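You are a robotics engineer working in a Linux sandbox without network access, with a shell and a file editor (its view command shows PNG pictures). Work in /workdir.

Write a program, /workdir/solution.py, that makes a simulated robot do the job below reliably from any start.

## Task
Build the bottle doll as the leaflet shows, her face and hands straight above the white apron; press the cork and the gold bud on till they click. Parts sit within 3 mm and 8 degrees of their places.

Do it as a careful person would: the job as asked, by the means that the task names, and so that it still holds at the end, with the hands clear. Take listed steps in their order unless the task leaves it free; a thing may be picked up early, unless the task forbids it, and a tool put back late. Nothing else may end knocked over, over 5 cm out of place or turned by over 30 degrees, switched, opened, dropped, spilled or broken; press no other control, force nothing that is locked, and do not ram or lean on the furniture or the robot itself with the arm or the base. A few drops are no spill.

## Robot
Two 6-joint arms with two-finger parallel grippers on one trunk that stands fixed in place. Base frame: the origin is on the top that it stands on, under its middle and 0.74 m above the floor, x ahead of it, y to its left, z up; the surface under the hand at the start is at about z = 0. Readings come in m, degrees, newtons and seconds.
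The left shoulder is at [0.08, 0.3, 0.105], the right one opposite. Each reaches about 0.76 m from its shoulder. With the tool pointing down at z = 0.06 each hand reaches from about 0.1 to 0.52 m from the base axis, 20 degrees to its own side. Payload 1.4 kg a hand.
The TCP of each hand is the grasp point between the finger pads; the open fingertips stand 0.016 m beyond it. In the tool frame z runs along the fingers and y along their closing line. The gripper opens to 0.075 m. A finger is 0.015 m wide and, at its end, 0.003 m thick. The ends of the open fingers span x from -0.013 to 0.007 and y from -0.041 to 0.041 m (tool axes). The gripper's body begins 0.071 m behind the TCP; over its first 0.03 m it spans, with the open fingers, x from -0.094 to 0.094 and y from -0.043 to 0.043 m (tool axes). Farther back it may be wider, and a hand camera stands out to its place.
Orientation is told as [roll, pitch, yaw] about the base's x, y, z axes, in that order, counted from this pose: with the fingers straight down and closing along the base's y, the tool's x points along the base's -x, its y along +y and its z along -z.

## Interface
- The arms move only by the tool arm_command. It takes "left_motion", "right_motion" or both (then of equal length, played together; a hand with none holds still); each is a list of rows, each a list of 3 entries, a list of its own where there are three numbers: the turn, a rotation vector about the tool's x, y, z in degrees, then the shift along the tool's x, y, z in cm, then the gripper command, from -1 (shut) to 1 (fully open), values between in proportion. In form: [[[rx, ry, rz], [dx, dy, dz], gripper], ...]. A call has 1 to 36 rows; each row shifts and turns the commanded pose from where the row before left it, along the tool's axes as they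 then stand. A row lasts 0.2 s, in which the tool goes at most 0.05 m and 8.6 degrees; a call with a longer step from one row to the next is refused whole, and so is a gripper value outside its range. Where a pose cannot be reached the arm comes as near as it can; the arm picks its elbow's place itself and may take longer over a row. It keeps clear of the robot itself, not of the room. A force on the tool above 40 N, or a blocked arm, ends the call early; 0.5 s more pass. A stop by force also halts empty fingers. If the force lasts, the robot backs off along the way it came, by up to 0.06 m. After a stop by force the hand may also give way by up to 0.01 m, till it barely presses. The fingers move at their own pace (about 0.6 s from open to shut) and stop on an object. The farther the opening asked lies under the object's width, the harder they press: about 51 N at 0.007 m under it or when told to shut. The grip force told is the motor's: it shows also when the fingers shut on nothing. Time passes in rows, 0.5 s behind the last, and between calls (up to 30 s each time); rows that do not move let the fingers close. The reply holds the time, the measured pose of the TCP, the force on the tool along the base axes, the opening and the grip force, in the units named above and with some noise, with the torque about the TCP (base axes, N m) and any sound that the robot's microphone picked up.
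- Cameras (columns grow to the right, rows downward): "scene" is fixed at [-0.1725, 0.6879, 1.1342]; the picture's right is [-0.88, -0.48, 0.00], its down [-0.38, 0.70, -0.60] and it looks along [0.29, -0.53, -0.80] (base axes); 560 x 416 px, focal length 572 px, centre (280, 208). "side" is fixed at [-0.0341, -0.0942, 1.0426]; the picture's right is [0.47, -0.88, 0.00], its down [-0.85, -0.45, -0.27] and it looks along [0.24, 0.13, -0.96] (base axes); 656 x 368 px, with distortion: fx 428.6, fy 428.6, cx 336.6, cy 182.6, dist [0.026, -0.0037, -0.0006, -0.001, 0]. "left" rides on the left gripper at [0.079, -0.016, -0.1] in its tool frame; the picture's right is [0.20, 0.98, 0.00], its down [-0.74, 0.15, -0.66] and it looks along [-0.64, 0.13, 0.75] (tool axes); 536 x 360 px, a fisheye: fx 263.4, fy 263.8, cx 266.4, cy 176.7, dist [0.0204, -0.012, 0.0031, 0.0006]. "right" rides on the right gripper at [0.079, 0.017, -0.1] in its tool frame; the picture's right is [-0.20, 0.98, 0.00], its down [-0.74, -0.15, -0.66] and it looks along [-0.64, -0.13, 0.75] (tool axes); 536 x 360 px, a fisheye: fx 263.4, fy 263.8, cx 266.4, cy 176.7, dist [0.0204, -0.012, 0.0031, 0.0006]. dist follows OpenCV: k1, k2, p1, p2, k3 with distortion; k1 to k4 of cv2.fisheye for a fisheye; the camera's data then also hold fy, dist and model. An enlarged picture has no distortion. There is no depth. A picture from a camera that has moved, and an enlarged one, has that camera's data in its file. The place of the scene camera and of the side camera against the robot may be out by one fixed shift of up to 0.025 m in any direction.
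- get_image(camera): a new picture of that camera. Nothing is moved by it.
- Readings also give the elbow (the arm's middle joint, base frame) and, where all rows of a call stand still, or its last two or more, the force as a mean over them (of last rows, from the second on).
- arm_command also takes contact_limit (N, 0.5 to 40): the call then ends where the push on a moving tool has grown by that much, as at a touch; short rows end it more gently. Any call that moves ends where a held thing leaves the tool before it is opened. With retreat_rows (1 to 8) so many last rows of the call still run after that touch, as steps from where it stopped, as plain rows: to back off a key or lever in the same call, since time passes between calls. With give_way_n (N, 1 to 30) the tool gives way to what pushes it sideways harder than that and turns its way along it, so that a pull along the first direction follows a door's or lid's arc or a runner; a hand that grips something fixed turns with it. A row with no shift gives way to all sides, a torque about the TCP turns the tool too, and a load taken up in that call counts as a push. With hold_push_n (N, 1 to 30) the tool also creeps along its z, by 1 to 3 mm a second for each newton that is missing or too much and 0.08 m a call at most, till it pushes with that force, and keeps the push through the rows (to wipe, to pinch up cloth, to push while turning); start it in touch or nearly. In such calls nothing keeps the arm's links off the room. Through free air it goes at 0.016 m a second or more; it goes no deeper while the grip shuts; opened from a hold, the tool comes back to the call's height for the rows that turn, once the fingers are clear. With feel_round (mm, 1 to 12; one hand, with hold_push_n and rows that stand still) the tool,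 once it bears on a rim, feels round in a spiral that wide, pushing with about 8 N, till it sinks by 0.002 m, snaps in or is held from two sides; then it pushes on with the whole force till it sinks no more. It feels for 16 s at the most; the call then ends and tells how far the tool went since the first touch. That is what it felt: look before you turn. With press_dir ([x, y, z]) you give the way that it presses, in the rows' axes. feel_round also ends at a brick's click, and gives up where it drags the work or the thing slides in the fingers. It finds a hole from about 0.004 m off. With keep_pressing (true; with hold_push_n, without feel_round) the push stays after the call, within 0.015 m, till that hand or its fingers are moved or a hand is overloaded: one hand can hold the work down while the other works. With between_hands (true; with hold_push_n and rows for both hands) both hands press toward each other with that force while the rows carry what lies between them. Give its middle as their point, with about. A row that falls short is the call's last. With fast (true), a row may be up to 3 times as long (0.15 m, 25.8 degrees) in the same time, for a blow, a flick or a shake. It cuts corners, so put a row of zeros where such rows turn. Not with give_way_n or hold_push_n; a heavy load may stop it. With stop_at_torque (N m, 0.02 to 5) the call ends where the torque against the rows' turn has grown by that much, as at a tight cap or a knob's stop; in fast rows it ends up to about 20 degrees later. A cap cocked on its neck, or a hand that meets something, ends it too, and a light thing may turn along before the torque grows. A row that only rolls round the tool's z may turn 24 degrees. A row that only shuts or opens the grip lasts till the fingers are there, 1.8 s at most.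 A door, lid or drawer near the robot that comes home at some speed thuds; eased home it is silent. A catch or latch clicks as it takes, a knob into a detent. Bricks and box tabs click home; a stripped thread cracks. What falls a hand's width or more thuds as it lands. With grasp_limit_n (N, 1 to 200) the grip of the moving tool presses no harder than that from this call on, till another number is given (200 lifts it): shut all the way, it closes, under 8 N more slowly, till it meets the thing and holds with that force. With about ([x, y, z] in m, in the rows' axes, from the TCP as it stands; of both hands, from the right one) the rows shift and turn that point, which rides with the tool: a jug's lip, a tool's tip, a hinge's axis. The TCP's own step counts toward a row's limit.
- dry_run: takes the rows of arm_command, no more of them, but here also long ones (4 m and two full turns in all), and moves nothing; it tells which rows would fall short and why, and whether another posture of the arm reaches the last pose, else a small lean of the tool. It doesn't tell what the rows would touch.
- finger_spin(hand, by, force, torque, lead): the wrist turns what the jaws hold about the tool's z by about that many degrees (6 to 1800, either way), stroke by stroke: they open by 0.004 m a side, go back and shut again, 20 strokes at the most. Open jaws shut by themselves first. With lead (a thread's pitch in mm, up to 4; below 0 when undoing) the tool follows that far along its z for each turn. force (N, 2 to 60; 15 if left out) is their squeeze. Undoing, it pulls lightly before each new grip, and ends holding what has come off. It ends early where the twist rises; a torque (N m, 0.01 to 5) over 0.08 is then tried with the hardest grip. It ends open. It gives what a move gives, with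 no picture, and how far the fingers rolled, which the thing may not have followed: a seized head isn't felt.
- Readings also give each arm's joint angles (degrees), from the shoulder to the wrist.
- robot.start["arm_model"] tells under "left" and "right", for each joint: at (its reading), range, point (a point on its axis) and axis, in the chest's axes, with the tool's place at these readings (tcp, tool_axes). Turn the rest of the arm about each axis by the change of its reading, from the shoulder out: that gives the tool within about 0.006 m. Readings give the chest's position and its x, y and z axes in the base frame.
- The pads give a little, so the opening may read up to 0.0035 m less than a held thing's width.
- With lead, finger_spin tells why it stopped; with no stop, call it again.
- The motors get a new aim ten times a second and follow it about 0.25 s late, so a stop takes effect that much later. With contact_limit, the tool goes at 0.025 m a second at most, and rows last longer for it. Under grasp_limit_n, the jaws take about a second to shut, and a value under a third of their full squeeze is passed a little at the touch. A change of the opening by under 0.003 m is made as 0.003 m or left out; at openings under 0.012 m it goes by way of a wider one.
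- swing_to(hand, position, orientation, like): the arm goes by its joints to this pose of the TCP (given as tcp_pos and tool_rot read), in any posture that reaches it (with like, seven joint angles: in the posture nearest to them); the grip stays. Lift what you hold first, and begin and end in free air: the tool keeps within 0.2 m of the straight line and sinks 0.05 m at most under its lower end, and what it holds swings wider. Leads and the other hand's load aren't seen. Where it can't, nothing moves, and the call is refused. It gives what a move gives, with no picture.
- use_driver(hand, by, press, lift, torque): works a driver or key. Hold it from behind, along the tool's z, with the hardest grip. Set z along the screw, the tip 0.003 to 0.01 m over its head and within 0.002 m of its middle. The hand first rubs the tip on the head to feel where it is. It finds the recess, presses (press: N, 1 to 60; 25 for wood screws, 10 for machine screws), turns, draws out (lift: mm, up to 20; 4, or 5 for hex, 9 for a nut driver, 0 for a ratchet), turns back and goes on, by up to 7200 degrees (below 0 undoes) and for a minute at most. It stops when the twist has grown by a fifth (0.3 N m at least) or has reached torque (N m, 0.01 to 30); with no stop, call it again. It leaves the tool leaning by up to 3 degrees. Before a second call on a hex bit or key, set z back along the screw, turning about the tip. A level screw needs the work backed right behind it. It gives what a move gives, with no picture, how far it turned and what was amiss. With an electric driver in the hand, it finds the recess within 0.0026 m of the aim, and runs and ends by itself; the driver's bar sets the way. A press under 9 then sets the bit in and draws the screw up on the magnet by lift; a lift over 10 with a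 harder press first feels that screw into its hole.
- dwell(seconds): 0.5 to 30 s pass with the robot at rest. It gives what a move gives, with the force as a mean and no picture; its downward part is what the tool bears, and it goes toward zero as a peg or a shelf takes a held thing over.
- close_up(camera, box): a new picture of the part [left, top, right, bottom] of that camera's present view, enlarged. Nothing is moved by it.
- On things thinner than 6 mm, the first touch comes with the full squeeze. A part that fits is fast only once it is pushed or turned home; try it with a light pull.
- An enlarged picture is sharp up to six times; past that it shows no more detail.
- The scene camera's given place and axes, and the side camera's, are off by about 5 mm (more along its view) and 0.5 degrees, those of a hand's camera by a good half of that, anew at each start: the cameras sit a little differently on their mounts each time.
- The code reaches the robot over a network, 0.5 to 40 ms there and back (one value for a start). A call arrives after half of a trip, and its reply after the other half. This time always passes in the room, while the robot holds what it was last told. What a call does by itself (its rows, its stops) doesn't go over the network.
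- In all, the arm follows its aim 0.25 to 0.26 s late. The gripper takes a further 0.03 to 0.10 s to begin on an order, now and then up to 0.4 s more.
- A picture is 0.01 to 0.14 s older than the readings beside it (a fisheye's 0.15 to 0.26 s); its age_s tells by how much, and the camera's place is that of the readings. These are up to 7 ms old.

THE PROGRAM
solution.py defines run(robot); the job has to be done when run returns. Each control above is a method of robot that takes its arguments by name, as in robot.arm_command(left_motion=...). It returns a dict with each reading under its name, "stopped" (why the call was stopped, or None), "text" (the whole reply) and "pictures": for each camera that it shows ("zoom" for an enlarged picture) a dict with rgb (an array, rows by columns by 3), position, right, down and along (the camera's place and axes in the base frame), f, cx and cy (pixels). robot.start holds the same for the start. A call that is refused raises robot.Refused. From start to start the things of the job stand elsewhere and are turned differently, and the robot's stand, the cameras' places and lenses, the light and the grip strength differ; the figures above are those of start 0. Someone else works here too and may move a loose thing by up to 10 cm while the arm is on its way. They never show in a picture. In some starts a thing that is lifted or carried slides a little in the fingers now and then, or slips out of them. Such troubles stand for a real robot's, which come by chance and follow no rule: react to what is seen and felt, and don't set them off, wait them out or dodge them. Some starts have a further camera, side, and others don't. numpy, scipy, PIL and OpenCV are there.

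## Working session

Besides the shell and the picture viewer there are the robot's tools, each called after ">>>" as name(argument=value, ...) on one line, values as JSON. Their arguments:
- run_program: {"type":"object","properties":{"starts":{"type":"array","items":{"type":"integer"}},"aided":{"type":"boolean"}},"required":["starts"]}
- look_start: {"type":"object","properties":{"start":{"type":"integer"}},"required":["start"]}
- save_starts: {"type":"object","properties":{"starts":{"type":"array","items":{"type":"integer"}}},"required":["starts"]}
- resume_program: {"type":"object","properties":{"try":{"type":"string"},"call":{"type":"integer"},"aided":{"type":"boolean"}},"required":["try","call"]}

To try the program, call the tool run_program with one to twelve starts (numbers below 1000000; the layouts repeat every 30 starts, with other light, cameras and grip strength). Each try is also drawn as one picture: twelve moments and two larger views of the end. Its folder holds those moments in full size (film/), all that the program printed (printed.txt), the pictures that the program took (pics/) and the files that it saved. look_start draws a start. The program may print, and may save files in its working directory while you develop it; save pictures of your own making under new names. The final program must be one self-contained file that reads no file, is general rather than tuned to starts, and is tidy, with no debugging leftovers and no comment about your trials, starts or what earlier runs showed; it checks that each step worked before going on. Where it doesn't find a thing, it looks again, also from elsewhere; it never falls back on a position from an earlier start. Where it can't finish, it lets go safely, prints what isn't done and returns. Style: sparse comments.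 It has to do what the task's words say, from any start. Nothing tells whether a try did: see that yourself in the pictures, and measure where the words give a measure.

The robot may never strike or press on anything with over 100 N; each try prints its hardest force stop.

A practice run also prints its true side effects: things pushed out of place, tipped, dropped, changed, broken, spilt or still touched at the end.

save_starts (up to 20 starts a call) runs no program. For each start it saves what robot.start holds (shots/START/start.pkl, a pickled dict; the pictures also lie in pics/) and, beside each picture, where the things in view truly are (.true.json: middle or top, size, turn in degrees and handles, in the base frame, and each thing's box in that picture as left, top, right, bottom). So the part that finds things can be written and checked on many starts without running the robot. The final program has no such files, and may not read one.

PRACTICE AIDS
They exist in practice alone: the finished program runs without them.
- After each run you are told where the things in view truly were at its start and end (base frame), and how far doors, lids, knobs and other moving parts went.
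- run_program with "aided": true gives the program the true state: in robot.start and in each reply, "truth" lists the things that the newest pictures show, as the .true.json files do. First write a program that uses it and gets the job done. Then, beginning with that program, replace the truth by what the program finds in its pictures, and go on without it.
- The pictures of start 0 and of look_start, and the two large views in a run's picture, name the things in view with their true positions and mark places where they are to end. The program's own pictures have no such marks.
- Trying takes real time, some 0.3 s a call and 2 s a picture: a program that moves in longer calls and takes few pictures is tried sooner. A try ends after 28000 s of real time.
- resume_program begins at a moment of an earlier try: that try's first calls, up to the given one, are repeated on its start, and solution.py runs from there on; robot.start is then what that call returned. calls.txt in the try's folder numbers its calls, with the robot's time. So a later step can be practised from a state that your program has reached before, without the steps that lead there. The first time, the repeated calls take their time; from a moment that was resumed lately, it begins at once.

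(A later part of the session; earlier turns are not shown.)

```bash
cd /workdir && cat src/f_scene.py src/e_belief.py
```

```text
BOARDS = ("left board", "right board")
LEAFLET_ROOM = Solid([np.vstack([LEAFLET.V - 6 * EX, LEAFLET.V + 120 * EX])], "white")
FAR = 30.0


def other(side):
    return "right" if side == "left" else "left"


def balls_at(X, radius):
    return np.c_[X, np.full(len(X), radius)]


def link_points(q, side):
    """Points along the forearm and wrist."""
    points = forward(q, side, True)[2]
    elbow, knuckle, wrist = (points[..., j, None, :] for j in (2, 3, 4))
    return np.concatenate([elbow + (knuckle - elbow) * np.linspace(0, 1, 7)[:, None], (knuckle + wrist) / 2, wrist], -2)


class Scene(Belief):
    """The belief with shapes: what covers what in a picture, and how much room a hand has."""

    def __init__(self, reply):
        self.kit = make_kit()
        super().__init__(reply)
        self.shapes = {name: part.shape for name, part in self.kit.items()}
        self.shapes.update({BOARDS[0]: BOARD, BOARDS[1]: BOARD, "leaflet": LEAFLET})
        self.floor, self.ghost = 135.0, np.zeros((0, 4))

    def loosen(self, name, sigma, about=(0, 0, 0)):
        super().loosen(name, sigma * [1, 1, 1, 1, 1, not (name in self.kit and self.kit[name].round)], about)

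    def forget(self, name):
        if name == "bottle" and self.holder(name):
            heights = spaced(0, self.figure(name)[0].V[:, 2].max() - 50, 30)
            self.ghost = balls_at(self.where(name)[:3, 3] * [1, 1, 0] + np.outer(heights, EZ), 105)
        super().forget(name)

    def figure(self, name):
        """A thing's shape together with what sits on it, and the names of all that."""
        riders = self.on_doll() if name == "bottle" else []
        members = [(self.shapes[name], pose())] + [(self.shapes[rider], self.local[rider]) for rider in riders]
        return Group(members) if riders else self.shapes[name], [name] + riders

    def things(self):
        return [name for name in self.shapes if self.holder(name)]

    def holder(self, name):
        """The table or the hand that bears a thing; None if its place is unknown."""
        while name not in (*SIDE, "table", None):
            name = self.parent.get(name)
        return name

    def carried(self, side):
        return [name for name in self.things() if self.holder(name) == side]

    def centre(self, name):
        return apply(self.where(name), [self.kit[name].centre])[0]

    def on_doll(self):
        return [name for name in self.kit if self.parent.get(name) == "bottle"]

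    def spindle(self, name):
        """The neck or stem that a part goes on, and the doll's frame as that has it."""
        if self.kit[name].entry < STEM_TOP:
            return "bottle", self.where("bottle")
        return "cork", self.where("cork") @ pose(p=-NECK_TOP * EZ)

    def misfit(self, name):
        """How far a part is beside its place and above it, and how far it is tilted and turned."""
        T = inv(self.where("bottle")) @ self.where(name)
        return norm(T[:2, 3]), T[2, 3] - self.kit[name].seat, tilt_of(T), bearing(T[:3, 0]) * self.kit[name].faces

    def turn_doubt(self, name):
        J = self.trace(name)[1][5]
        return np.sqrt(J @ self.P @ J)

    def support(self, X):
        height = np.zeros(np.shape(X)[:-1])
        for name in BOARDS:
            if name in self.parent:
                T = self.where(name)
                height[(np.abs((X - T[:3, 3]) @ T[:3, :2]) < BOARD.V.max(0)[:2]).all(-1)] = BOARD_TOP
        return height

    def above_ground(self, X):
        clear = X[..., 2] - self.floor
        for name, solid in zip(BOARDS + ("leaflet",), (BOARD, BOARD, LEAFLET_ROOM)):
            if name in self.parent:
                T = self.where(name)
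                clear = np.minimum(clear, solid.distance((X - T[:3, 3]) @ T[:3, :3]))
        return clear

    def thing_balls(self, side, skip=()):
        """Balls (x, y, z, radius) that stand for everything on the table, and for where a lost bottle may be."""
        balls = [balls_at(np.outer(spaced(0, 600, 30), EZ), 58)] + [self.ghost] * ("bottle" not in self.parent)
        for name in self.things():
            if name in skip or self.holder(name) in SIDE and side in (None, self.holder(name)):
                continue
            shape, T = self.shapes[name], self.where(name)
            if name in self.kit:
                balls.append(balls_at(apply(T, shape.points[:int(60 + 4 * shape.radius)]), 1.0))
            else:
                edges = shape.creases[shape.creases[:, 2] > BOARD_TOP - 1, :3]
                balls.append(balls_at(apply(T, edges), 8 if name == "leaflet" else 0))
            if name == "right board":
                balls.append(balls_at(apply(T, PEGS[:-2]), 3.5))
        return np.vstack(balls)

    def arm_balls(self, side, T=None):
        T = self.where(side) if T is None else T
        gap = self.gap[side] / 2
        hand = [[-1, y, 8, 12] for y in (gap, -gap)] + [[-10, y, -12, 20] for y in (gap, -gap)]
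        hand += [[x, y, z, 30] for x, z in ((-18, -42), (-18, -72), (-50, -62), (-80, -72)) for y in (gap + 8, 0, -gap - 8)]
        hand += [[-44, 0, z, 40] for z in (-110, -150, -190)] + [[x, 0, -115, 28] for x in (0, 40, 85)]
        hand = np.array(hand, float)
        balls = np.vstack([np.c_[apply(T, hand[:, :3]), hand[:, 3]], balls_at(link_points(self.joints_for(side, T), side), 48)])
        return balls + [0, 0, 0, 8]

    def clearance(self, side, T, gap, balls, carrying=True, ground=True):
        """For each hand pose, the least distance from the ground and the balls, up to FAR."""
        hand = hand_shape(round(gap))
        corners, links = apply(T, hand.V), link_points(self.joints_for(side, T), side)
        own_foot = np.maximum(norm(corners[..., :2] - foot_of(side)[:2]) - 68, corners[..., 2] - 180)
        clear = np.minimum(own_foot.min(-1), FAR)
        if ground:
            clear = np.minimum.reduce([clear, (self.above_ground(corners) - hand.V_padding).min(-1), self.above_ground(links).min(-1) - 45])
        coarse = np.vstack([balls[balls[:, 3] > 4], balls[balls[:, 3] <= 4][::12]])
        clear = np.minimum(clear, (norm(links[:, :, None] - coarse[:, :3]) - coarse[:, 3]).min((1, 2)) - 48)
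        movers = [(hand, T)]
        for name in self.carried(side) if carrying else ():
            held = T @ inv(self.where(side)) @ self.where(name)
            clear = np.minimum(clear, self.above_ground(apply(held, self.shapes[name].points[:80])).min(-1))
            movers.append((self.shapes[name], held))
        for shape, poses in movers:
            X = apply(inv(poses), balls[:, :3])
            reach = (balls[:, 3] + FAR)[:, None]
            i, j = np.nonzero(((X > shape.V.min(0) - reach) & (X < shape.V.max(0) + reach)).all(-1))
            np.minimum.at(clear, i, shape.distance(X[i, j]) - balls[j, 3])
        return clear

    def covers(self, side, camera, skip=(), hands=True):
        back = inv(camera)
        covers = [(self.shapes[name], back @ self.where(name)) for name in self.things() if name not in skip]
        if hands:
            covers += [(hand_shape(round(self.gap[s]), s != side), back @ self.where(s)) for s in SIDE]
        return covers

    def sight(self, side, name):
        """A thing's pose in a camera's frame, and how its twist depends on the state."""
        (camera, K), (T, J) = self.trace(side + " camera"), self.trace(name)
        M = inv(camera) @ T
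        return M, J - adjoint(inv(M)) @ K

    def absorb(self, pic, name, shape, fit, gate=np.inf):
        M, J = self.sight(pic.camera, name)
        middle = fit.points[0].mean(0)
        ray = middle - inv(fit.T)[:3, 3]
        size = 1 + np.sqrt(np.mean(np.sum((fit.points[0] - middle) * fit.points[1], 1) ** 2))
        pixel = norm(ray) / pic.f[0]
        doubt = np.diag(spread(0.1 + 0.0003 * norm(ray) + 0.5 * pixel, 0.1 + 8 / shape.radius + 30 * pixel / size) ** 2)
        doubt[:3, :3] += np.outer(ray, ray) * (0.002 + (0.04 + 0.35 * pixel) / size) ** 2
        A = fit.root @ adjoint(pose(p=middle))
        miss = fit.rest - fit.root @ untwist(inv(fit.T) @ M)
        return self.update(fit.root @ J, miss, np.eye(6) + A @ doubt @ A.T, gate)

    def match(self, pic, shape, M, C, covers):
        """The best fit to the picture around pose M with covariance C."""
        X, m = shape.outline(inv(M)[:3, 3], 100)[:2]
        if not len(X):
            return Fit(M)
        J = np.c_[m, np.cross(X, m)]
        wide = 2.5 * np.sqrt(np.percentile(np.einsum("ij,jk,ik->i", J, C, J), 70))
        middle = apply(M, [shape.middle])[0]
        fine = max(0.9, 3 * norm(middle) / pic.f[0])
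        first = np.clip(wide, 1.5 * fine, max(0.3 * shape.radius if isinstance(shape, Solid) else 5, 2 * fine))
        reaches = np.r_[np.geomspace(first, fine, 2 + int(np.log(first / fine) / 0.6)), fine]
        prior = M, np.linalg.inv(np.linalg.cholesky(C))
        starts = [M]
        if wide > 1.5 * first:
            turns = np.arange(6) * np.pi / 3
            sideways = np.c_[np.cos(turns), np.sin(turns), 0 * turns] @ swing(EZ, middle).T
            starts += list(shifted(M, sideways * min(0.6 * wide, 2 * first)))
        if len(starts) > 1:
            M = max((refine(shape, pic, T, reaches[:2], covers, prior, 150) for T in starts), key=lambda f: f.score).T
        return refine(shape, pic, M, reaches, covers, prior)

    def measure(self, pic, name, moved=None):
        """Refines a thing's pose from a picture just taken. moved: how far it may have been pushed unnoticed."""
        side, (shape, members) = pic.camera, (self.shapes[name], [name]) if moved is None else self.figure(name)
        covers = self.covers(side, self.where(side + " camera"), members)
        M, J = self.sight(side, name)
        A = adjoint(pose(p=shape.middle))
        C = J @ self.P @ J.T + A @ np.diag(spread(0.25, 0.4) ** 2) @ A.T
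        fit, loose = self.match(pic, shape, M, C, covers), False
        if moved is not None:
            second = self.match(pic, shape, M, C + A @ np.diag(moved ** 2) @ A.T, covers)
            sunk = name in self.on_doll() and self.misfit(name)[1] + (inv(M) @ second.T)[2, 3] < -2
            if second.score > 1.12 * fit.score + 0.02 and not sunk:
                fit, loose = second, True
        if name == "bottle" and fit.score > 0.25 and moved is not None:
            turn, doubt = apron_turn(pic, fit.T, covers)
            if doubt:
                DBG.note("apron", turn / DEG, doubt / DEG)  #D
                self.recast(name, pose(rotz(turn + bearing((inv(M) @ fit.T)[:3, 0]))))
                self.loosen(name, doubt * np.r_[0 * EZ, EZ])
                fit = refine(shape, pic, fit.T @ pose(rotz(turn)), [2, 1, 1], covers)
        paint = paint_score(shape, pic, fit.T, covers) if name in self.kit else 1.2 * fit.score
        seen = fit.count >= 30 and fit.score > 0.18 and paint > 0.42
        surprise = -1  #D
        if seen:
            if loose:
                self.loosen(name, moved, shape.middle)
            surprise = self.absorb(pic, name, shape, fit, 9)
            if surprise > 9 and moved is not None:
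                self.loosen(name, moved, shape.middle)
                surprise = self.absorb(pic, name, shape, fit, 9)
            seen = surprise <= 9
        DBG.measured(self, pic, name, M, fit, paint, loose, surprise, seen)  #D
        return seen

    def measure_fingers(self, pic):
        side = pic.camera
        M, J = self.sight(side, side)
        shape = hand_shape(round(self.gap[side]), False)
        fit = self.match(pic, shape, M, J @ self.P @ J.T + np.diag(spread(0.3, 0.1) ** 2), ())
        DBG.measured(self, pic, "fingers", M, fit, 1, False, -1, fit.score > 0.25)  #D
        return fit.score > 0.25 and self.absorb(pic, side, shape, fit, 6) <= 6


# ---------------------------------------------------------------- what is where

# An arm's errors: joint zeros, shift and tilt of its foot, sag per N m, and a rest that wanders with posture.
WANDER = spread(0.8, 0.15)
ARM_MEAN = np.r_[np.zeros(9), np.array([0, -1, 0.04, 0.1, 0.1, 0.4]) * DEG, np.zeros(6)]
ARM_SPREAD = np.r_[np.array([0.7, 0.8, 1.2, 3, 2, 2]) * DEG, 20, 12, 10,
                   np.array([0.4, 0.5, 0.04, 0.08, 0.2, 0.3]) * DEG, WANDER]
BASE_PLAY = 0.13 * DEG


def gravity_torques(T, axes, points):
    masses = [(1.1, points[..., 2, :], 1), (0.9, points[..., 3, :], 2), (0.9, apply(T, [[-44, 0, -90]])[..., 0, :], 4)]
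    return np.stack([sum(np.sum(np.cross(at - points[..., j, :], -0.00981 * kg * EZ) * axes[..., j, :], -1)
                         for kg, at, last in masses if j <= last) for j in (1, 2, 3, 4)], -1)


class Belief:
    """A Kalman filter over both arms' errors, the camera mounts and the pose of each thing on its parent."""

    def __init__(self, reply):
        self.P, self.at = np.zeros((0, 0)), {}
        self.parent, self.local = {}, {}
        self.error, self.read, self.gap, self.play = {}, {}, {}, {}
        for side in SIDE:
            self._reset(side, np.diag(ARM_SPREAD ** 2))
            self.error[side], self.read[side], self.play[side] = ARM_MEAN.copy(), read_pose(reply, side), 0.0
            T, J = self.trace(side)
            self.update(J[:3], (inv(T) @ self.read[side])[:3, 3], 16 * np.eye(3))
            mount = inv(self.read[side]) @ Picture(reply["pictures"][side], side).told
            self.put(side + " camera", side, mount, spread([2.2, 2.2, 3.5], 0.22))
        self.note(reply)

    def _reset(self, name, covariance):
        if name not in self.at:
            self.at[name] = slice(len(self.P), len(self.P) + len(covariance))
            self.P = np.pad(self.P, (0, len(covariance)))
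        i = self.at[name]
        self.P[i], self.P[:, i] = 0, 0
        self.P[i, i] = covariance

    def put(self, name, parent, T, sigma, about=(0, 0, 0)):
        self.parent[name], self.local[name] = parent, T
        self._reset(name, np.zeros((6, 6)))
        self.loosen(name, sigma, about)

    def loosen(self, name, sigma, about=(0, 0, 0)):
        A = adjoint(pose(p=about)) * sigma
        self.P[self.at[name], self.at[name]] += A @ A.T

    def forget(self, name):
        self.parent.pop(name, None)

    def recast(self, name, T):
        """Moves a thing's own frame by T without moving the thing, as its symmetry allows."""
        self.local[name] = self.local[name] @ T
        J = np.zeros((6, len(self.P)))
        J[:, self.at[name]] = adjoint(inv(T))
        self._substitute(name, J)

    def hand_over(self, name, parent):
        (T, J), (base, K) = self.trace(name), self.trace(parent)
        self.parent[name], self.local[name] = parent, inv(base) @ T
        self._substitute(name, J - adjoint(inv(self.local[name])) @ K)

    def _substitute(self, name, J):
        A = np.eye(len(self.P))
        A[self.at[name]] = J
        self.P = A @ self.P @ A.T

    def note(self, reply):
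        self.reply = reply
        for side in SIDE:
            before, now = self.read[side], read_pose(reply, side)
            turn = inverse(now, side)[0] - inverse(before, side)[0]
            self.play[side] = np.clip(self.play[side] + turn, -BASE_PLAY, BASE_PLAY)
            step = untwist(inv(before) @ now)
            kept = np.exp(-norm(step[:3]) / 200 - norm(step[3:]) / (50 * DEG))
            i = np.arange(len(self.P))[self.at[side]][-6:]
            self.P[i] *= kept
            self.P[:, i] *= kept
            self.P[i, i] += (1 - kept ** 2) * WANDER ** 2
            self.error[side][-6:] *= kept
            self.read[side], self.gap[side] = now, 1000 * reply[side + "_finger_gap"]

    def _stand_error(self, side):
        R, foot = rot(np.r_[self.error[side][9:11], 0]), foot_of(side)
        return pose(R, foot + self.error[side][6:9] - R @ foot)

    def _joint_errors(self, side, q):
        errors = self.error[side][:6] + 0 * q
        errors[..., 1:5] += self.error[side][11:15] * gravity_torques(*forward(q, side, True))
        errors[..., 0] -= self.play[side]
        return errors

    def truly(self, side, q):
        """Where the hand is when its joints read q."""
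        return self._stand_error(side) @ forward(q + self._joint_errors(side, q), side) @ twist(self.error[side][15:])

    def joints_for(self, side, T):
        q = inverse(inv(self._stand_error(side)) @ T @ inv(twist(self.error[side][15:])), side)
        return q - self._joint_errors(side, q - self.error[side][:6])

    def joints(self, side):
        return inverse(self.read[side], side)

    def where(self, name):
        if name in SIDE:
            return self.truly(name, self.joints(name))
        return pose() if name == "table" else self.where(self.parent[name]) @ self.local[name]

    def trace(self, name):
        """A thing's pose, and how its twist depends on the state."""
        J = np.zeros((6, len(self.P)))
        if name == "table":
            return pose(), J
        if name in SIDE:
            T, axes, points = forward(self.joints(name), name, True)
            joints = adjoint(inv(T)) @ np.c_[np.cross(points, axes), axes].T
            foot = adjoint(inv(T) @ pose(p=points[0]))[:, :5]
            J[:, self.at[name]] = np.c_[joints, foot, joints[:, 1:5] * gravity_torques(T, axes, points), np.eye(6)]
            return self.where(name), J
        base, J = self.trace(self.parent[name])
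        J = adjoint(inv(self.local[name])) @ J
        J[:, self.at[name]] += np.eye(6)
        return base @ self.local[name], J

    def update(self, J, miss, noise, gate=np.inf):
        """Takes in a measurement J @ state = miss unless it is too surprising; tells how surprising it was."""
        S = J @ self.P @ J.T + noise
        surprise = float(np.sqrt(miss @ np.linalg.solve(S, miss)))
        if surprise > gate:
            return surprise
        K = np.linalg.solve(S, J @ self.P).T
        A = np.eye(len(self.P)) - K @ J
        self.P = A @ self.P @ A.T + K @ noise @ K.T
        for name, i in self.at.items():
            if name in SIDE:
                self.error[name] += (K @ miss)[i]
            else:
                self.local[name] = self.local[name] @ twist((K @ miss)[i])
        return surprise

    def stand(self, name, height, gate=np.inf):
        """Takes in that the thing stands upright at that height."""
        T, J = self.trace(name)
        A = np.zeros((3, 6))
        A[0, :3], A[1:, 3:] = T[2, :3], T[:2, :3]
        miss = np.r_[height - T[2, 3], rotvec(swing(T[:3, 2], EZ))[:2]]
        return self.update(A @ J, miss, np.diag([0.3, 0.2 * DEG, 0.2 * DEG]) ** 2, gate) <= gate
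```

```bash
cd /workdir && cat dev/lib.py dev/fitpar2.py /tmp/fp.py dev/showp.py dev/show.py dev/n.sh
```

```text
import pickle,time,sys,glob,os,json
for f in sorted(glob.glob('/workdir/src/*.py')): exec(compile(open(f).read(),f,'exec'))
exec(open('/workdir/dev/debug.py').read())
np.set_printoptions(precision=2,suppress=True,linewidth=200)
_s=open('/workdir/dev/models.py').read();exec(_s[_s.index('def overlay'):])
class Quiet:
    def __getattr__(s,n): return lambda *a,**k: ''
DBG=Quiet()
def rgb_of(f): return cv2.imread(f)[...,::-1].copy()
class Run:
    def __init__(s,d):
        s.dir=d;L=pickle.load(open(d+'/log.pkl','rb'));s.calls,s.meas=L['calls'],L['meas']
        s.files=sorted(f for f in glob.glob(d+'/pics/*.png') if not os.path.basename(f).startswith('000_'))
        s.files.sort(key=lambda f:int(os.path.basename(f).split('_')[0]))
        s.piccalls=[i for i,c in enumerate(s.calls) if c[0] in('get_image','close_up')]
        s.start=s.calls[0][2]
        for k,p in s.start['pictures'].items():
            if os.path.exists(f'{d}/pics/000_{k}.png'): p['rgb']=rgb_of(f'{d}/pics/000_{k}.png')
    def data(s,n):
        c=s.calls[s.piccalls[n-1]];d=dict(list(c[2]['pictures'].values())[0]);d['rgb']=rgb_of(s.files[n-1]);return d,c[1]['camera']
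    def pic(s,n): return Picture(*s.data(n))
    def reply(s,n):
        return next(c[2] for c in s.calls[s.piccalls[n-1]::-1] if 'left_tcp_pos' in c[2])
    def truth(s,n=None):
        out={}
        for c in s.calls[:1 if n is None else s.piccalls[n-1]+1]: out.update({TRUE[t['name']]:t for t in c[2].get('truth',[]) if t['name'] in TRUE})
        return out
def scatter(panels,cols,size=(260,200)):
    ims=[]
    for title,x,y,lim in panels:
        im=np.full((size[1],size[0],3),255,np.uint8);x0,x1,y0,y1=lim
        P=lambda a,b:(int((a-x0)/(x1-x0)*size[0]),int((y1-b)/(y1-y0)*size[1]))
        cv2.line(im,P(x0,0),P(x1,0),(190,)*3);cv2.line(im,P(0,y0),P(0,y1),(190,)*3);cv2.rectangle(im,(0,0),size,(0,0,0))
        for a,b in zip(x,y): cv2.circle(im,P(a,np.clip(b,y0,y1)),2,(200,0,0),-1)
        cv2.putText(im,title,(4,14),0,.45,(0,0,0));ims.append(im)
    cv2.imwrite('/tmp/a.png',np.vstack([np.hstack(ims[i:i+cols]) for i in range(0,len(ims),cols)]))
exec(open('/workdir/dev/lib.py').read())
_s=open('/workdir/dev/fitpar.py').read();exec(_s[_s.index('from scipy.spatial import cK'):_s.index('def store')])
BUILD={}
def views_of(runs,name,f=lambda m:True):
    out=[]
    for d in runs:
        r=Run(d)
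        for m in r.meas:
            if m['name']==name and m['score']>.2 and f(m):
                data=r.data(m['pic'])[0];data['rgb']=np.clip(data['rgb']*m['gain'],0,255).astype(np.uint8);out.append((data,m['T'],m['T'],m))
    return out
exec(open('/workdir/dev/fitpar2.py').read())
n=sys.argv[1];r,h,paint={'large pot':(21,28,'orange'),'small pot':(16,22,'blue')}[n]
def build(p):
    wall=belly((p['r0'],0),(p['R'],p['zw']),(p['rn'],p['zn']),paint,(p['p1'],p['p2']))
    wall+=[(p['rn'],p['zn2'],paint),(p['rl'],p['zl'],paint),(p['rl'],h,paint)]
    wall=banded(wall,(p['b1'],p['b2'],'white'),(p['b3'],p['b4'],'white'))
    return Shape([wall+bore(p['hole'],h,paint,p['ch'])],0.8)
BUILD[n]=build
p=dict(r0=.56*r,R=r*.99,zw=.43*h,rn=.555*r,zn=.785*h,p1=2.2,p2=2.3,zn2=.87*h,rl=.693*r,zl=.93*h,b1=.25*h,b2=.29*h,b3=.615*h,b4=.665*h,hole=3.4,ch=1.2)
def good(m):
    t=m['truth'];T=m['camera']@m['T']
    return t is not None and m['count']>150 and norm(apply(T,[BBOX[n]])[0]-1000*np.array(t['centre']))<9 and abs(tilt_of(T)/DEG-t['tilt'])<8
V=views_of([d for d in sorted(glob.glob('runs/0*')) if d>'runs/008' and os.path.exists(d+'/log.pkl')],n,good)
V=fitpar(n,p,V,['hole'],[1.2,1,.8,.8,.6,.6,.5],1.0)
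print({k:round(v/(r if k[0] in'rR' else 1 if k in('p1','p2','hole','ch') else h),3) for k,v in p.items()})
S=build(p);ims=[];size=380
for v in [V[i] for i in np.linspace(0,len(V)-1,4).astype(int)]:
    pic=Picture(v[0],'h');T=v[1];uv=pic.project(apply(T,S.outline(inv(T)[:3,3],700)[0]))+.5
    c=(uv.min(0)+uv.max(0))/2;hh=(uv.max(0)-uv.min(0)).max()*.56;s=size/2/hh
    im=cv2.warpAffine(pic.rgb[...,::-1],np.array([[s,0,size/2-s*(c[0]-.5)-.5],[0,s,size/2-s*(c[1]-.5)-.5]]),(size,size),flags=cv2.INTER_CUBIC)
    for u in (uv-c)*s+size/2: cv2.circle(im,(int(u[0]),int(u[1])),0,(0,255,0),-1)
    ims.append(im)
cv2.imwrite(f'/tmp/{n[0]}.png',np.hstack(ims))
exec(open('/workdir/dev/lib.py').read())
kit=make_kit();ims=[];size=int(os.environ.get('S',500))
for a in sys.argv[1:]:
    if '_' in a: r=Run('runs/'+a);continue
    n=int(a);pic=r.pic(n);m=[m for m in r.meas if m['pic']==n][0];sh=kit[m['name']].shape
    X,mm,inn,out=sh.outline(inv(m['T'])[:3,3],900);uv=pic.project(apply(m['T'],X))+.5
    c=(uv.min(0)+uv.max(0))/2;h=(uv.max(0)-uv.min(0)).max()*.56;s=size/2/h
    A=np.array([[s,0,size/2-s*(c[0]-.5)-.5],[0,s,size/2-s*(c[1]-.5)-.5]]);im=cv2.warpAffine(pic.rgb[...,::-1],A,(size,size),flags=cv2.INTER_CUBIC)
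    im=(255*(im/255.)**.7).astype(np.uint8)
    for u in (uv-c)*s+size/2: cv2.circle(im,(int(u[0]),int(u[1])),1,(0,255,0),-1)
    ims.append(im)
cv2.imwrite('/tmp/a.png',np.hstack(ims))
# show.py run pic[:name] ... : pictures with the fitted outlines
exec(open('/workdir/dev/lib.py').read())
kit=make_kit();SH={n:p.shape for n,p in kit.items()};SH.update({'left board':BOARD,'right board':BOARD,'leaflet':LEAFLET})
size=int(os.environ.get('S',400));ims=[];r=None
for a in sys.argv[1:]:
    if not a[0].isdigit() or '_' in a: r=Run('runs/'+a);continue
    n=int(a.rstrip('r'));pic=r.pic(n);s=size/pic.size[1];im=cv2.resize(pic.rgb[...,::-1],None,fx=s,fy=s,interpolation=cv2.INTER_AREA)
    y=14
    for m in r.meas:
        if m['pic']==n and m['name'] in SH:
            X=SH[m['name']].outline(inv(m['T'])[:3,3],500)[0]
            if a[-1]!='r':
                for u in (pic.project(apply(m['T'],X))+.5)*s: cv2.circle(im,(int(u[0]),int(u[1])),0,(0,255,0) if m['seen'] else (255,0,255),-1)
            cv2.putText(im,f"{n} {m['side'][0]} {m['name']} {m['score']:.2f} {m['paint']:.2f}",(3,y),0,.45,(0,255,255));y+=15
    ims.append(im[:,max(0,(im.shape[1]-size)//2):][:,:size] if pic.model is None and im.shape[1]<=size+4 else cv2.resize(im,(size,size)))
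cols=int(os.environ.get('C',3));ims=[cv2.resize(i,(size,size)) for i in ims];ims+=[ims[0]*0]*(-len(ims)%cols)
cv2.imwrite('/tmp/a.png',np.vstack([np.hstack(ims[i:i+cols]) for i in range(0,len(ims),cols)]))
#!/bin/bash
# n.sh run from [to] [file]
awk -F'[][ ]' -v a=$2 -v b=${3:-99999} '$2>=a && $2<=b' /workdir/runs/$1/${4:-notes}.txt | cut -c1-${W:-200} | head -${H:-70}
```

```bash
cd /workdir && cat src/g_arm.py; cat dev/debug.py; sed -n '/from scipy.spatial import cK/,/def store/p' dev/fitpar.py; cat /tmp/ct.py
```

```text
# ---------------------------------------------------------------- moving

class Setback(Exception):
    """A step didn't go as planned; the job takes stock and tries again."""


class GiveUp(Exception):
    """The job can't be finished."""


def resting_pose(side):
    return pose(tool_rot(0, 35 * DEG), [320, 385 * SIDE[side], 255])


def shortened(way, free):
    """The stops after the first that are left when every stop that can be skipped is skipped."""
    if len(way) == 1:
        return []
    last = next(i for i in range(len(way) - 1, 0, -1) if i == 1 or free(way[0], way[i]))
    return [way[last]] + shortened(way[last:], free)


class Arm:
    """One arm. Poses given to it are true ones; aim is the reading that it is sent to while it exerts force."""

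    def __init__(self, robot, scene, side):
        self.robot, self.scene, self.side = robot, scene, side
        self.aim = self.told = scene.read[side]
        self.opening, self.force, self.adrift = 75.0, np.zeros(3), False
        self.gain, self.clicked = np.ones(3, np.float32), False

    @property
    def T(self):
        return self.scene.where(self.side)

    def reading_for(self, T):
        return forward(self.scene.joints_for(self.side, T), self.side)

    def commands(self, aims, forces):
        return forward(pushing(inverse(aims, self.side), self.side, forces), self.side)

    def send(self, aims, rest=0, force=None):
        before, self.force = self.force, self.force if force is None else force
        told = self.commands(np.array(aims), np.linspace(before, self.force, len(aims) + 1)[1:])
        told = np.array([self.told, *told, *[told[-1]] * rest])
        steps = untwist(inv(told[:-1]) @ told[1:])
        rows = [[(d[3:] / DEG).tolist(), (d[:3] / 10).tolist(), self.opening / 37.5 - 1] for d in steps]
        for first in range(0, len(rows), 36):
            try:
                reply = self.robot.arm_command(**{self.side + "_motion": rows[first:first + 36]})
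            except self.robot.Refused as refusal:
                self.start_afresh(True)
                raise Setback(f"a move was refused: {refusal}")
            self.scene.note(reply)
            self.clicked |= any(sound in str(reply.get("heard")) for sound in ("click", "snap"))
            trouble = reply["stopped"] or next((key for key in reply if "out of reach" in key), None)
            if trouble:
                self.start_afresh(True)
                raise Setback(f"the {self.side} arm stopped: {trouble}")
        self.aim, self.told = aims[-1], told[-1]

    def start_afresh(self, adrift):
        """Takes the arm to be told to stay where it is; if adrift, that is taken up again in free air."""
        self.aim, self.adrift = self.scene.read[self.side], adrift
        self.force = self.force * (not adrift)
        self.told = self.commands(self.aim, self.force)

    def exert(self, newtons):
        """Has the tool pull up, or push down, with that force where it is."""
        if newtons != self.force[2]:
            self.send([self.aim] * int(1 + abs(newtons - self.force[2]) / 3), 1, newtons * EZ)

    def bear_down(self, newtons):
        """Pushes straight down from where the tool has got to."""
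        self.send([self.scene.read[self.side]] * 2, 2, -newtons * EZ)

    def can_bear(self, newtons):
        return slack_of(pushing(inverse(self.scene.read[self.side], self.side), self.side, -newtons * EZ)) > 0

    def follow(self, dense, speed, rest):
        """Runs along closely spaced aims, easing in and out."""
        steps = untwist(inv(dense[:-1]) @ dense[1:])
        effort = np.r_[0, np.cumsum(np.maximum(norm(steps[:, :3]) / speed, norm(steps[:, 3:]) / (7.5 * DEG)) + 1e-9)]
        count = int(effort[-1]) + 1 + 2 * (effort[-1] > 1.5)
        pace = np.minimum(1, np.minimum(np.arange(1, count + 1), np.arange(count, 0, -1)) / 2.5)
        pace = pace if pace.sum() >= effort[-1] else np.ones(count)
        at = np.interp(np.cumsum(pace) / pace.sum() * effort[-1], effort, np.arange(len(dense)))
        i = np.minimum(at.astype(int), len(steps) - 1)
        self.send(dense[i] @ twist(steps[i] * (at - i)[:, None]), rest)

    def glide(self, T, speed=14, rest=1):
        self.follow(blend(self.aim, self.reading_for(T), np.linspace(0, 1, 12)), speed, rest)

    def nudge(self, T, speed=5, gain=1.0):
        """Moves the aim by as much as the hand is off T, so that friction and sag drop out."""
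        lag = untwist(inv(self.scene.read[self.side]) @ self.aim)
        lag = lag / np.maximum(np.repeat(norm(lag.reshape(2, 3)), 3) / spread(8, 1.2), 1)
        step = gain * untwist(inv(self.scene.read[self.side]) @ self.reading_for(T))
        aim = self.scene.read[self.side] @ twist(step) @ twist(lag)
        self.follow(blend(self.aim, aim, np.linspace(0, 1, 4)), speed, 1)

    def lag(self):
        return (self.aim - self.scene.read[self.side])[:3, 3]

    def settle(self, T, tolerance, point=(0, 0, 0)):
        """Nudges till a point of the tool is within the tolerance (sideways, in height) of its place."""
        for _ in range(5):
            off = (apply(T, [point]) - apply(self.T, [point]))[0]
            near = norm(off[:2]) < tolerance[0] and abs(off[2]) < tolerance[1]
            if near and norm(untwist(inv(self.T) @ T)[3:]) < 0.9 * DEG or norm(self.lag()) > 7:
                break
            self.nudge(T, 3, 0.85)

    def relax(self):
        self.follow(blend(self.aim, self.scene.read[self.side], np.linspace(0, 1, 4)), 5, 1)

    def grip(self, opening):
        opening = float(np.clip(opening, 0, 75))
        if opening != self.opening:
            self.opening = opening
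            self.send([self.aim], 2)

    def route(self, goal):
        """Joint-space waypoints to the goal that keep clear of everything, or None."""
        scene, side = self.scene, self.side
        balls = np.vstack([scene.thing_balls(side), scene.arm_balls(other(side))])
        start, end = scene.joints(side), scene.joints_for(side, goal)
        ends = np.array([self.T, goal])
        tight = scene.clearance(side, ends, scene.gap[side], balls)

        def free(a, b):
            q = a + np.outer(np.linspace(0, 1, 4 + int(np.abs(b - a).max() / (1.8 * DEG))), b - a)
            T = scene.truly(side, q)
            away = norm(T[:, None, :3, 3] - ends[:, :3, 3])
            needed = np.minimum(14, (tight - 2 + 0.12 * away).min(1))
            return (scene.clearance(side, T, scene.gap[side], balls) >= needed).all()

        if free(start, end):
            return [end]
        rng, trees = np.random.default_rng(0), ([[start]], [[end]])
        for k in range(120):
            tree, facing = trees[k % 2], trees[1 - k % 2]
            path = tree[-1 if rng.random() < 0.5 else rng.integers(len(tree))]
            q = path[-1] + rng.normal(0, 14 * DEG, (60, 6)) * rng.uniform(0.2, 1.2, (60, 1))
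            q = q[slack_of(q) > 4 * DEG]
            T = scene.truly(side, q)
            merit = scene.clearance(side, T, scene.gap[side], balls) + 0.12 * np.minimum(T[:, 2, 3], 300)
            merit -= 14 * norm(q - facing[0][0]) + 10 * norm(q - path[-1])
            step = next((q[i] for i in np.argsort(-merit)[:3] if free(path[-1], q[i])), None)
            if step is not None:
                tree.append(path + [step])
                for rest in (facing[0], facing[-1], min(facing, key=lambda branch: norm(branch[-1] - step))):
                    if free(step, rest[-1]):
                        return shortened((tree[-1] + rest[::-1])[::-1 if k % 2 else 1], free)
        return None

    def travel(self, way):
        for q in way:
            start = inverse(self.aim, self.side)
            dense = forward(start + np.outer(np.linspace(0, 1, 60), q - start), self.side)
            self.follow(dense, 30 if self.scene.carried(self.side) else 40, int(q is way[-1]))
        if self.adrift:
            self.start_afresh(False)

    def picture(self, points=None, margin=0.0):
        """A new picture from this hand: the whole view, or enlarged around the points."""
        if points is None:
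            data = self.robot.get_image(camera=self.side)["pictures"][self.side]
        else:
            whole = Picture(self.robot.start["pictures"][self.side], self.side)
            X = apply(inv(self.scene.where(self.side + " camera")), points)
            uv, pad = whole.project(X), (margin * whole.f[0] / norm(X))[:, None]
            low, high = (uv - pad).min(0), (uv + pad).max(0)
            half = int(np.clip((high - low).max() / 2, 45, whole.size.min() / 2 - 1))
            u, v = np.clip((low + high) / 2, half, whole.size - half).astype(int).tolist()
            data = self.robot.close_up(camera=self.side, box=[u - half, v - half, u + half, v + half])["pictures"]["zoom"]
        pic = Picture(data, self.side)
        pic.gain, pic.reply = self.gain, self.scene.reply
        pic.number = DBG.npic  #D
        return pic

import pickle, time, traceback
np.set_printoptions(precision=1, suppress=True, linewidth=220)
TRUE = {'doll head': 'head', 'yarn pad': 'pad', 'large water pot': 'large pot', 'small water pot': 'small pot', 'gold bud': 'bud',
        'dress bottle': 'bottle', 'yarn sash': 'sash', 'bodice': 'bodice', 'pearl necklace': 'necklace', 'long-stemmed cork': 'cork',
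        'bodice board': 'left board', 'bead board': 'right board', 'doll leaflet': 'leaflet'}
BBOX = {'head': [-5.8, 0, 18], 'bodice': [5.0, 0, 14], 'cork': [0, 0, 48.2], 'left board': [0, 0, 9], 'right board': [0, 0, 14],
        'leaflet': [89.5, 0, 133], 'bottle': [0, 0, 65], 'sash': [0, 0, 5], 'necklace': [0, 0, 4.5], 'pad': [0, 0, 4],
        'large pot': [0, 0, 14], 'small pot': [0, 0, 11], 'bud': [0, 0, 11]}


class Debug:
    def open(s, robot):
        s.r, s.Refused, s.start = robot, robot.Refused, robot.start
        s.f, s.t, s.truth, s.npic, s.meas, s.cpu0 = open('notes.txt', 'w'), 0.0, {}, 0, [], time.process_time()
        s.calls = [('start', {}, s.strip(robot.start))]
        s.fine = open('fine.txt', 'w')
        return s

    def strip(s, r):
        for t in r.get('truth', []):
            if t['name'] in TRUE:
                s.truth[TRUE[t['name']]] = t
        s.t = r.get('t', s.t)
        out = dict(r)
        out['pictures'] = {k: {a: b for a, b in p.items() if a != 'rgb'} for k, p in r.get('pictures', {}).items()}
        return out

    def __getattr__(s, n):
        if n not in ('arm_command', 'get_image', 'close_up', 'dwell', 'dry_run'):
            raise AttributeError(n)

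        def f(**k):
            r = getattr(s.r, n)(**k)
            s.calls.append((n, k, s.strip(r)))
            s.npic += n in ('get_image', 'close_up')
            odd = [x for x in r if not x.startswith(('left_', 'right_', 'chest')) and x not in ('stopped', 'text', 't', 'truth', 'pictures') and 'times;' not in x and 'joints allow' not in x and x != 'taken' and 'so far' not in x]
            if r.get('stopped') or odd:
                s.say('  reply:', r.get('stopped'), [(x, r[x]) for x in odd])
            return r
        return f

    def enough(s):
        s.setbacks = s.__dict__.get('setbacks', 0) + 1
        return s.setbacks > 11 or s.t > 1500

    def head(s):
        return f'[{len(s.calls) - 1} {s.t:.0f}s c{time.process_time() - s.cpu0:.0f}]'

    def say(s, *a):
        print(s.head(), *a, file=s.f, flush=True)
        s.note(*a)

    def note(s, *a):
        print(s.head(), *a, file=s.fine, flush=True)

    def off(s, scene, name):
        if name not in s.truth or name not in scene.parent:
            return ''
        t, T = s.truth[name], scene.where(name)
        d = apply(T, [BBOX[name]])[0] - 1000 * np.array(t['centre'])
        yaw = wrap(bearing(T[:3, 0]) - (t['yaw'] + (90 if name.endswith(('board', 'leaflet')) else -90)) * DEG) / DEG
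        return f"off{d} tilt {tilt_of(T) / DEG:.1f}/{t['tilt']}" + (f' dyaw {yaw:.1f}' if name in ('bottle', 'bodice', 'head', 'left board', 'right board', 'leaflet') else '')

    def measured(s, scene, pic, name, M, fit, paint, loose, surprise, seen):
        side = pic.camera
        d = untwist(inv(M) @ fit.T)
        s.note(f'   see p{s.npic} {side[0]} {name} sc {fit.score:.2f} n {fit.count} pt {paint:.2f} {"LOOSE " * loose}su {surprise:.1f} '
               f'{"" if seen else "UNSEEN "}d {norm(d[:3]):.1f} {norm(d[3:]) / DEG:.1f}', s.off(scene, name))
        back = inv(scene.where(side + ' camera'))
        s.meas.append(dict(pic=getattr(pic, 'number', s.npic), call=len(s.calls) - 1, side=side, name=name, M=M, T=fit.T, score=fit.score, count=fit.count, paint=paint,
                           seen=seen, gap=dict(scene.gap), gain=pic.gain, camera=inv(back), parent=scene.parent.get(name),
                           poses={n: back @ scene.where(n) for n in scene.things() + list(SIDE)}, truth=s.truth.get(name)))

    def close(s):
        s.say('end; pictures', s.npic)
        pickle.dump(dict(calls=s.calls, meas=s.meas), open('log.pkl', 'wb'))


DBG = Debug()
from scipy.spatial import cKDTree
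def light(n,p,S0):
    keep=Shape._bake
    def fake(s,high): s.field=S0.field;s.low=S0.low
    Shape._bake=fake
    try: S=BUILD[n](p)
    finally: Shape._bake=keep
    S.blocks=lambda eye,X,slack=0: np.zeros(len(X),bool)
    return S
def fitpar(n,p,views,fixed,reaches,sig=1.0):
    free=[k for k in p if k not in fixed];pics=[Picture(v[0],'h') for v in views];Ts=[v[1] for v in views];P=len(free);V=len(views)
    for reach in reaches:
        S=BUILD[n](p);e=0.1;SK=[light(n,{**p,k:p[k]+e},S) for k in free];D=[]
        for pic,T in zip(pics,Ts):
            eye=inv(T)[:3,3];X,m,a,b=S.outline(eye,1200);seen=in_view(pic,apply(T,X),());X,m,a,b=X[seen],m[seen],a[seen],b[seen]
            off,w,px=edge_candidates(pic,apply(T,X),m@T[:3,:3].T,a,b,reach)
            key=lambda X,m,a,b:np.c_[X,m*2,a*9,b*9];Jp=[]
            for Sk in SK:
                o=Sk.outline(eye,10**6);d,i=cKDTree(key(*o)).query(key(X,m,a,b))
                Jp.append(np.clip(np.where(d<0.8,np.sum((o[0][i]-X)*unit(m+o[1][i]),1)/e,0),-2,2))
            D.append((np.c_[m,np.cross(X,m)],np.array(Jp).T,off,w,px))
        d=np.zeros(P+6*V)
        for width in reach*np.array([.7,.5,.4,.3,.25,.2,.15]):
            H=np.diag([1/sig**2*10]*P+([0.05]*3+[300]*3)*V);g=np.zeros(P+6*V);sc=[]
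            for v,(Jt,Jp,off,w,px) in enumerate(D):
                idx=np.r_[:P,P+6*v:P+6*v+6];J=np.c_[Jp,Jt];s=np.maximum(width,0.06+0.5*px)
                mt=w*np.exp(-.5*((off-(J@d[idx])[:,None])/s[:,None])**2);bi=mt.argmax(1);r=np.arange(len(J));mt=mt[r,bi];ww=mt/(mt+.15)/s**2*0.3
                H[np.ix_(idx,idx)]+=(J.T*ww)@J;g[idx]+=(J.T*ww)@off[r,bi];sc.append(mt.mean())
            d=np.linalg.solve(H,g)
        for k,x in zip(free,d): p[k]=round(float(p[k]+np.clip(x,-1,1)),3)
        Ts=[T@twist(d[P+6*v:P+6*v+6]) for v,T in enumerate(Ts)]
    print(n,np.array(sc),{k:round(v,2) for k,v in p.items()},'dist ratio',np.array([norm(T[:3,3])/norm(v[2][:3,3]) for T,v in zip(Ts,views)]))
    return [(v[0],T,v[2],v[3]) for v,T in zip(views,Ts)]
def show(n,p,views,pick,crop=330,s=1.25,cols=4):
    S=BUILD[n](p);ims=[]
    for i in pick:
        pic=Picture(views[i][0],'h');f=refine(S,pic,views[i][1],[.7],prior=(views[i][1],np.diag([5,5,5,200,200,200])),most=700);ims.append(overlay(pic,f,crop,s))
    return ims
def store(n,p,views):
exec(open('/workdir/dev/lib.py').read())
for d in sys.argv[1:]:
    r=Run('runs/'+d);tr={};last=None
    for i,c in enumerate(r.calls):
        tr.update({TRUE[t['name']]:t for t in c[2].get('truth',[]) if t['name'] in TRUE})
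        if 'cork' in tr and 'bottle' in tr:
            b=np.array(tr['bottle']['centre'])*1000;s=''
            for n in ('cork','head','pad','large pot','small pot','bud'):
                if n in tr:
                    v=np.array(tr[n]['centre'])*1000-b
                    if norm(v[:2])<9 and v[2]<200: s+=f" {n} {v[0]:.1f},{v[1]:.1f},{v[2]+65:.1f} t{tr[n]['tilt']}"
            if s and s!=last and c[0]!='arm_command': print(d,i,s);last=s
print(tr['cork'])
```

```bash
cd /workdir && C=4 S=380 python3 dev/show.py 014_start73 94 95 96 97 100 101 102 103
```

```text
(no output)
```

View /tmp/a.png

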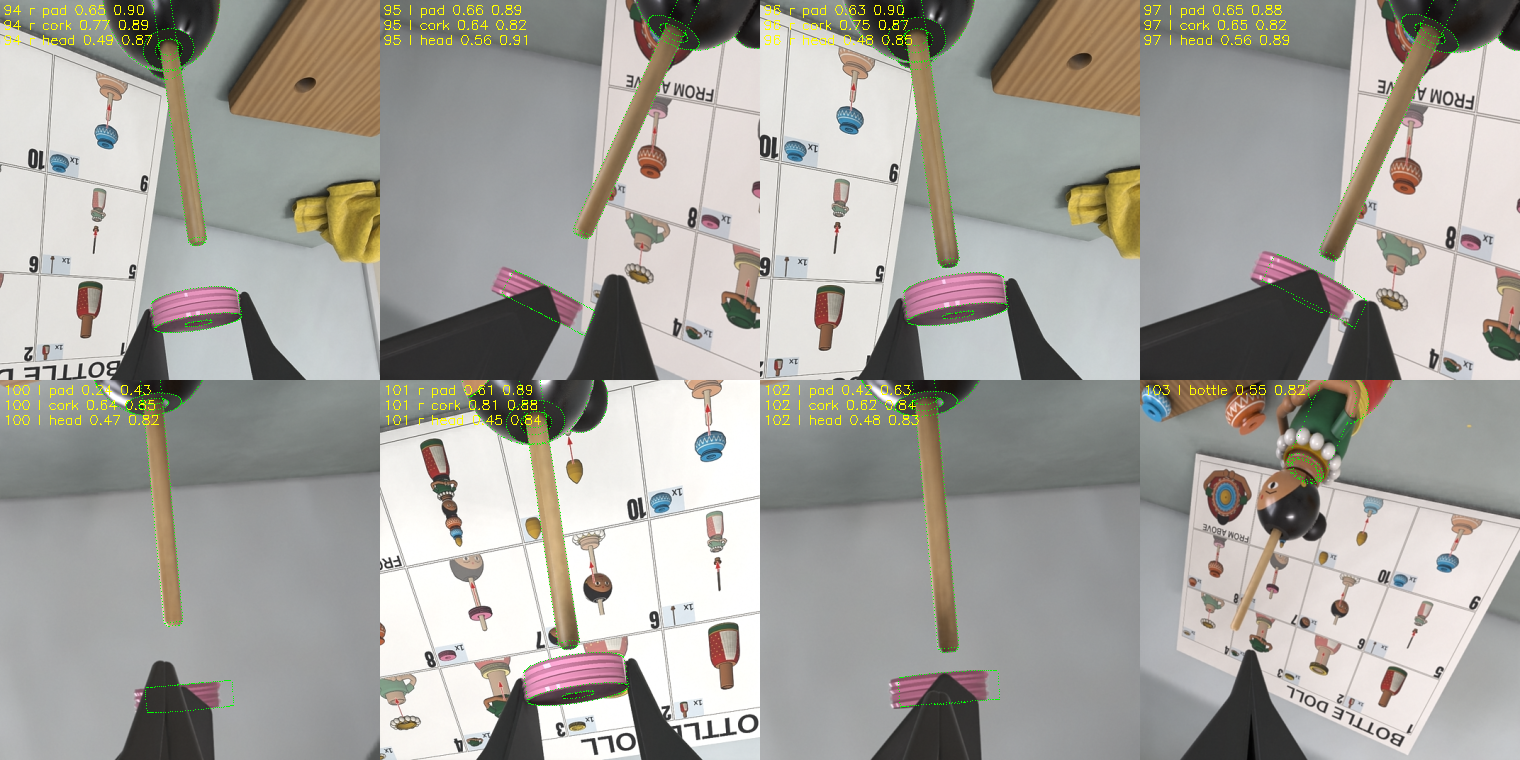

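```bash
cd /workdir && grep -n "pad" runs/014_start73/fine.txt | cut -c1-190 | head -50
```

```text
64:[46 102s c42] candidate pad [ 356. -256.   18.] 0.89760715
65:[46 102s c42] candidate pad [404. 104.   0.] 0.116155185
66:[46 102s c42] candidate pad [360.  76.   0.] 0.11471014
67:[46 102s c42] candidate pad [ 248. -272.   18.] 0.10475656
68:[48 109s c44] identify pad [(0.68, 0.56, 5), (0.65, 0.54, 5), (0.45, 0.34, 3), (0.33, 0.4, 58), (0.32, 0.38, 15), (0.31, 0.37, 15)]
69:[48 109s c44]    see p20 r pad sc 0.56 n 253 pt 0.96 su -2.0 d 0.0 0.0 off[-1.1 -0.7  0.5] tilt 4.9/0
70:[48 109s c44] found pad off[ 0.4 -1.   0. ] tilt 0.1/0
284:[325 515s c114] plan pad right 1.5
285:[328 521s c114]    see p90 r pad sc 0.50 n 180 pt 0.87 su 1.6 d 2.5 1.1 off[-0.8 -1.  -0.2] tilt 0.2/0
286:[330 523s c114]    see p91 r pad sc 0.47 n 183 pt 0.87 su 1.8 d 1.4 0.1 off[-0.7 -1.3 -0.2] tilt 0.2/0
287:[334 528s c114] grasp pad right open 50 off[-0.7 -1.3 -0.2] tilt 0.2/0 miss [-0.2 -0.1  0.2] lag [-3.7  1.  -2.4] lean 45
289:[338 533s c115]    see p92 r pad sc 0.64 n 159 pt 0.88 su 1.4 d 2.7 0.9 off[ 1.4 -0.6 -0.8] tilt 0.4/0
290:[338 533s c115] held pad [-1.6 -0.6  0.8  0.3 -0.3 -0.2] off[ 1.4 -0.6 -0.8] tilt 0.4/0
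292:[343 542s c117]    see p94 r pad sc 0.65 n 158 pt 0.90 su 0.8 d 1.7 0.1 off[ 3.8  2.5 -0.4] tilt 1.4/1
295:[344 542s c117]    see p95 l pad sc 0.66 n 40 pt 0.89 su 1.3 d 0.9 1.4 off[ 4.5  2.7 -0.6] tilt 1.5/1
298:[346 545s c118]    see p96 r pad sc 0.63 n 158 pt 0.90 su 0.6 d 1.0 0.2 off[ 4.2  3.1 -1.3] tilt 1.1/1
301:[347 545s c118]    see p97 l pad sc 0.65 n 39 pt 0.88 su 1.5 d 0.3 2.3 off[ 4.2  3.1 -1. ] tilt 1.1/1
304:[353 552s c118] aligned pad watched True [  0.7   0.2 241.7] lag [-2.1  0.6 -0.9] off[ 4.4  2.7 -0.5] tilt 1.3/1 | off[ 2.4 -0.2 -0.1] tilt 0.2/0 dyaw -0.7
307:[355 554s c118] SETBACK the pad sticks
309:[363 567s c120]    see p99 r pad sc 0.63 n 158 pt 0.89 su 0.5 d 0.6 0.6 off[ 5.6  0.2 -1.5] tilt 1.0/1
312:[364 567s c121]    see p100 l pad sc 0.24 n 45 pt 0.43 su 1.0 d 0.3 0.1 off[ 5.7  0.2 -1.4] tilt 1.1/1
315:[366 570s c121]    see p101 r pad sc 0.61 n 158 pt 0.89 su 0.6 d 0.6 0.5 off[ 5.1  0.3 -0.9] tilt 1.0/1
318:[367 570s c122]    see p102 l pad sc 0.42 n 75 pt 0.63 su 1.5 d 0.6 0.9 off[ 4.8  0.3 -0.7] tilt 1.2/1
321:[373 576s c122] aligned pad watched True [ -0.5   0.2 241.9] lag [-2.2 -0.  -1.6] off[ 5.1 -0.3 -0.2] tilt 0.8/0 | off[ 2.5  0.1 -0.1] tilt 0.2/0 dyaw -1.1
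324:[375 579s c122] SETBACK the pad sticks
326:[382 594s c124]    see p104 r pad sc 0.65 n 159 pt 0.93 su 0.8 d 0.4 0.7 off[ 1.7  3.2 -1.2] tilt 1.1/2
329:[383 594s c124]    see p105 l pad sc 0.56 n 52 pt 0.80 su 1.7 d 1.7 1.0 off[ 1.   2.7 -1.1] tilt 1.1/2
332:[387 599s c125]    see p106 r pad sc 0.64 n 158 pt 0.93 su 0.8 d 0.3 0.7 off[ 1.   3.1 -0.1] tilt 0.8/1
335:[388 599s c125]    see p107 l pad sc 0.59 n 46 pt 0.93 su 1.5 d 0.5 1.5 off[ 1.1  3.1 -0.3] tilt 0.9/1
338:[394 606s c125] aligned pad watched True [  0.6  -0.5 241.7] lag [-1.8  1.  -0.6] off[ 1.2  2.7 -1.4] tilt 0.8/2 | off[ 2.5 -0.3 -0.1] tilt 0.1/0 dyaw -0.8
351:[406 623s c126] seated pad [ 1.4  0.5  0.7 -0. ] False | off[ 2.5 -0.3 -0.1] tilt 0.1/0 dyaw -0.8
353:[413 630s c127]    see p109 l pad sc 0.45 n 188 pt 0.86 su 1.8 d 1.4 1.8 off[ 2.   0.5 -0.7] tilt 0.8/1
355:[417 637s c129]    see p111 r pad sc 0.53 n 190 pt 0.87 su 1.0 d 1.9 0.8 off[ 1.8  0.5 -0.6] tilt 0.6/1
356:[417 637s c129] sits pad [ 0.3  0.5  0.6 -0. ] off[ 1.8  0.5 -0.6] tilt 0.6/1 | off[ 2.  -1.  -0.1] tilt 0.1/0 dyaw -0.0
357:[417 637s c129] DONE pad
368:[437 667s c133]    see p116 r pad sc 0.66 n 187 pt 0.93 su 1.7 d 0.9 1.5 off[ 2.2  0.2 -0.6] tilt 0.4/1
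371:[438 667s c134]    see p117 l pad sc 0.49 n 186 pt 0.87 su 1.4 d 2.4 0.1 off[ 2.2  0.1 -0.5] tilt 0.4/1
374:[440 669s c135]    see p118 r pad sc 0.62 n 201 pt 0.93 su 2.8 d 1.2 1.2 off[ 1.9  0.3 -0.5] tilt 0.3/1
377:[441 669s c135]    see p119 l pad sc 0.49 n 186 pt 0.87 su 1.2 d 2.1 0.2 off[ 1.9  0.3 -0.5] tilt 0.3/1
```

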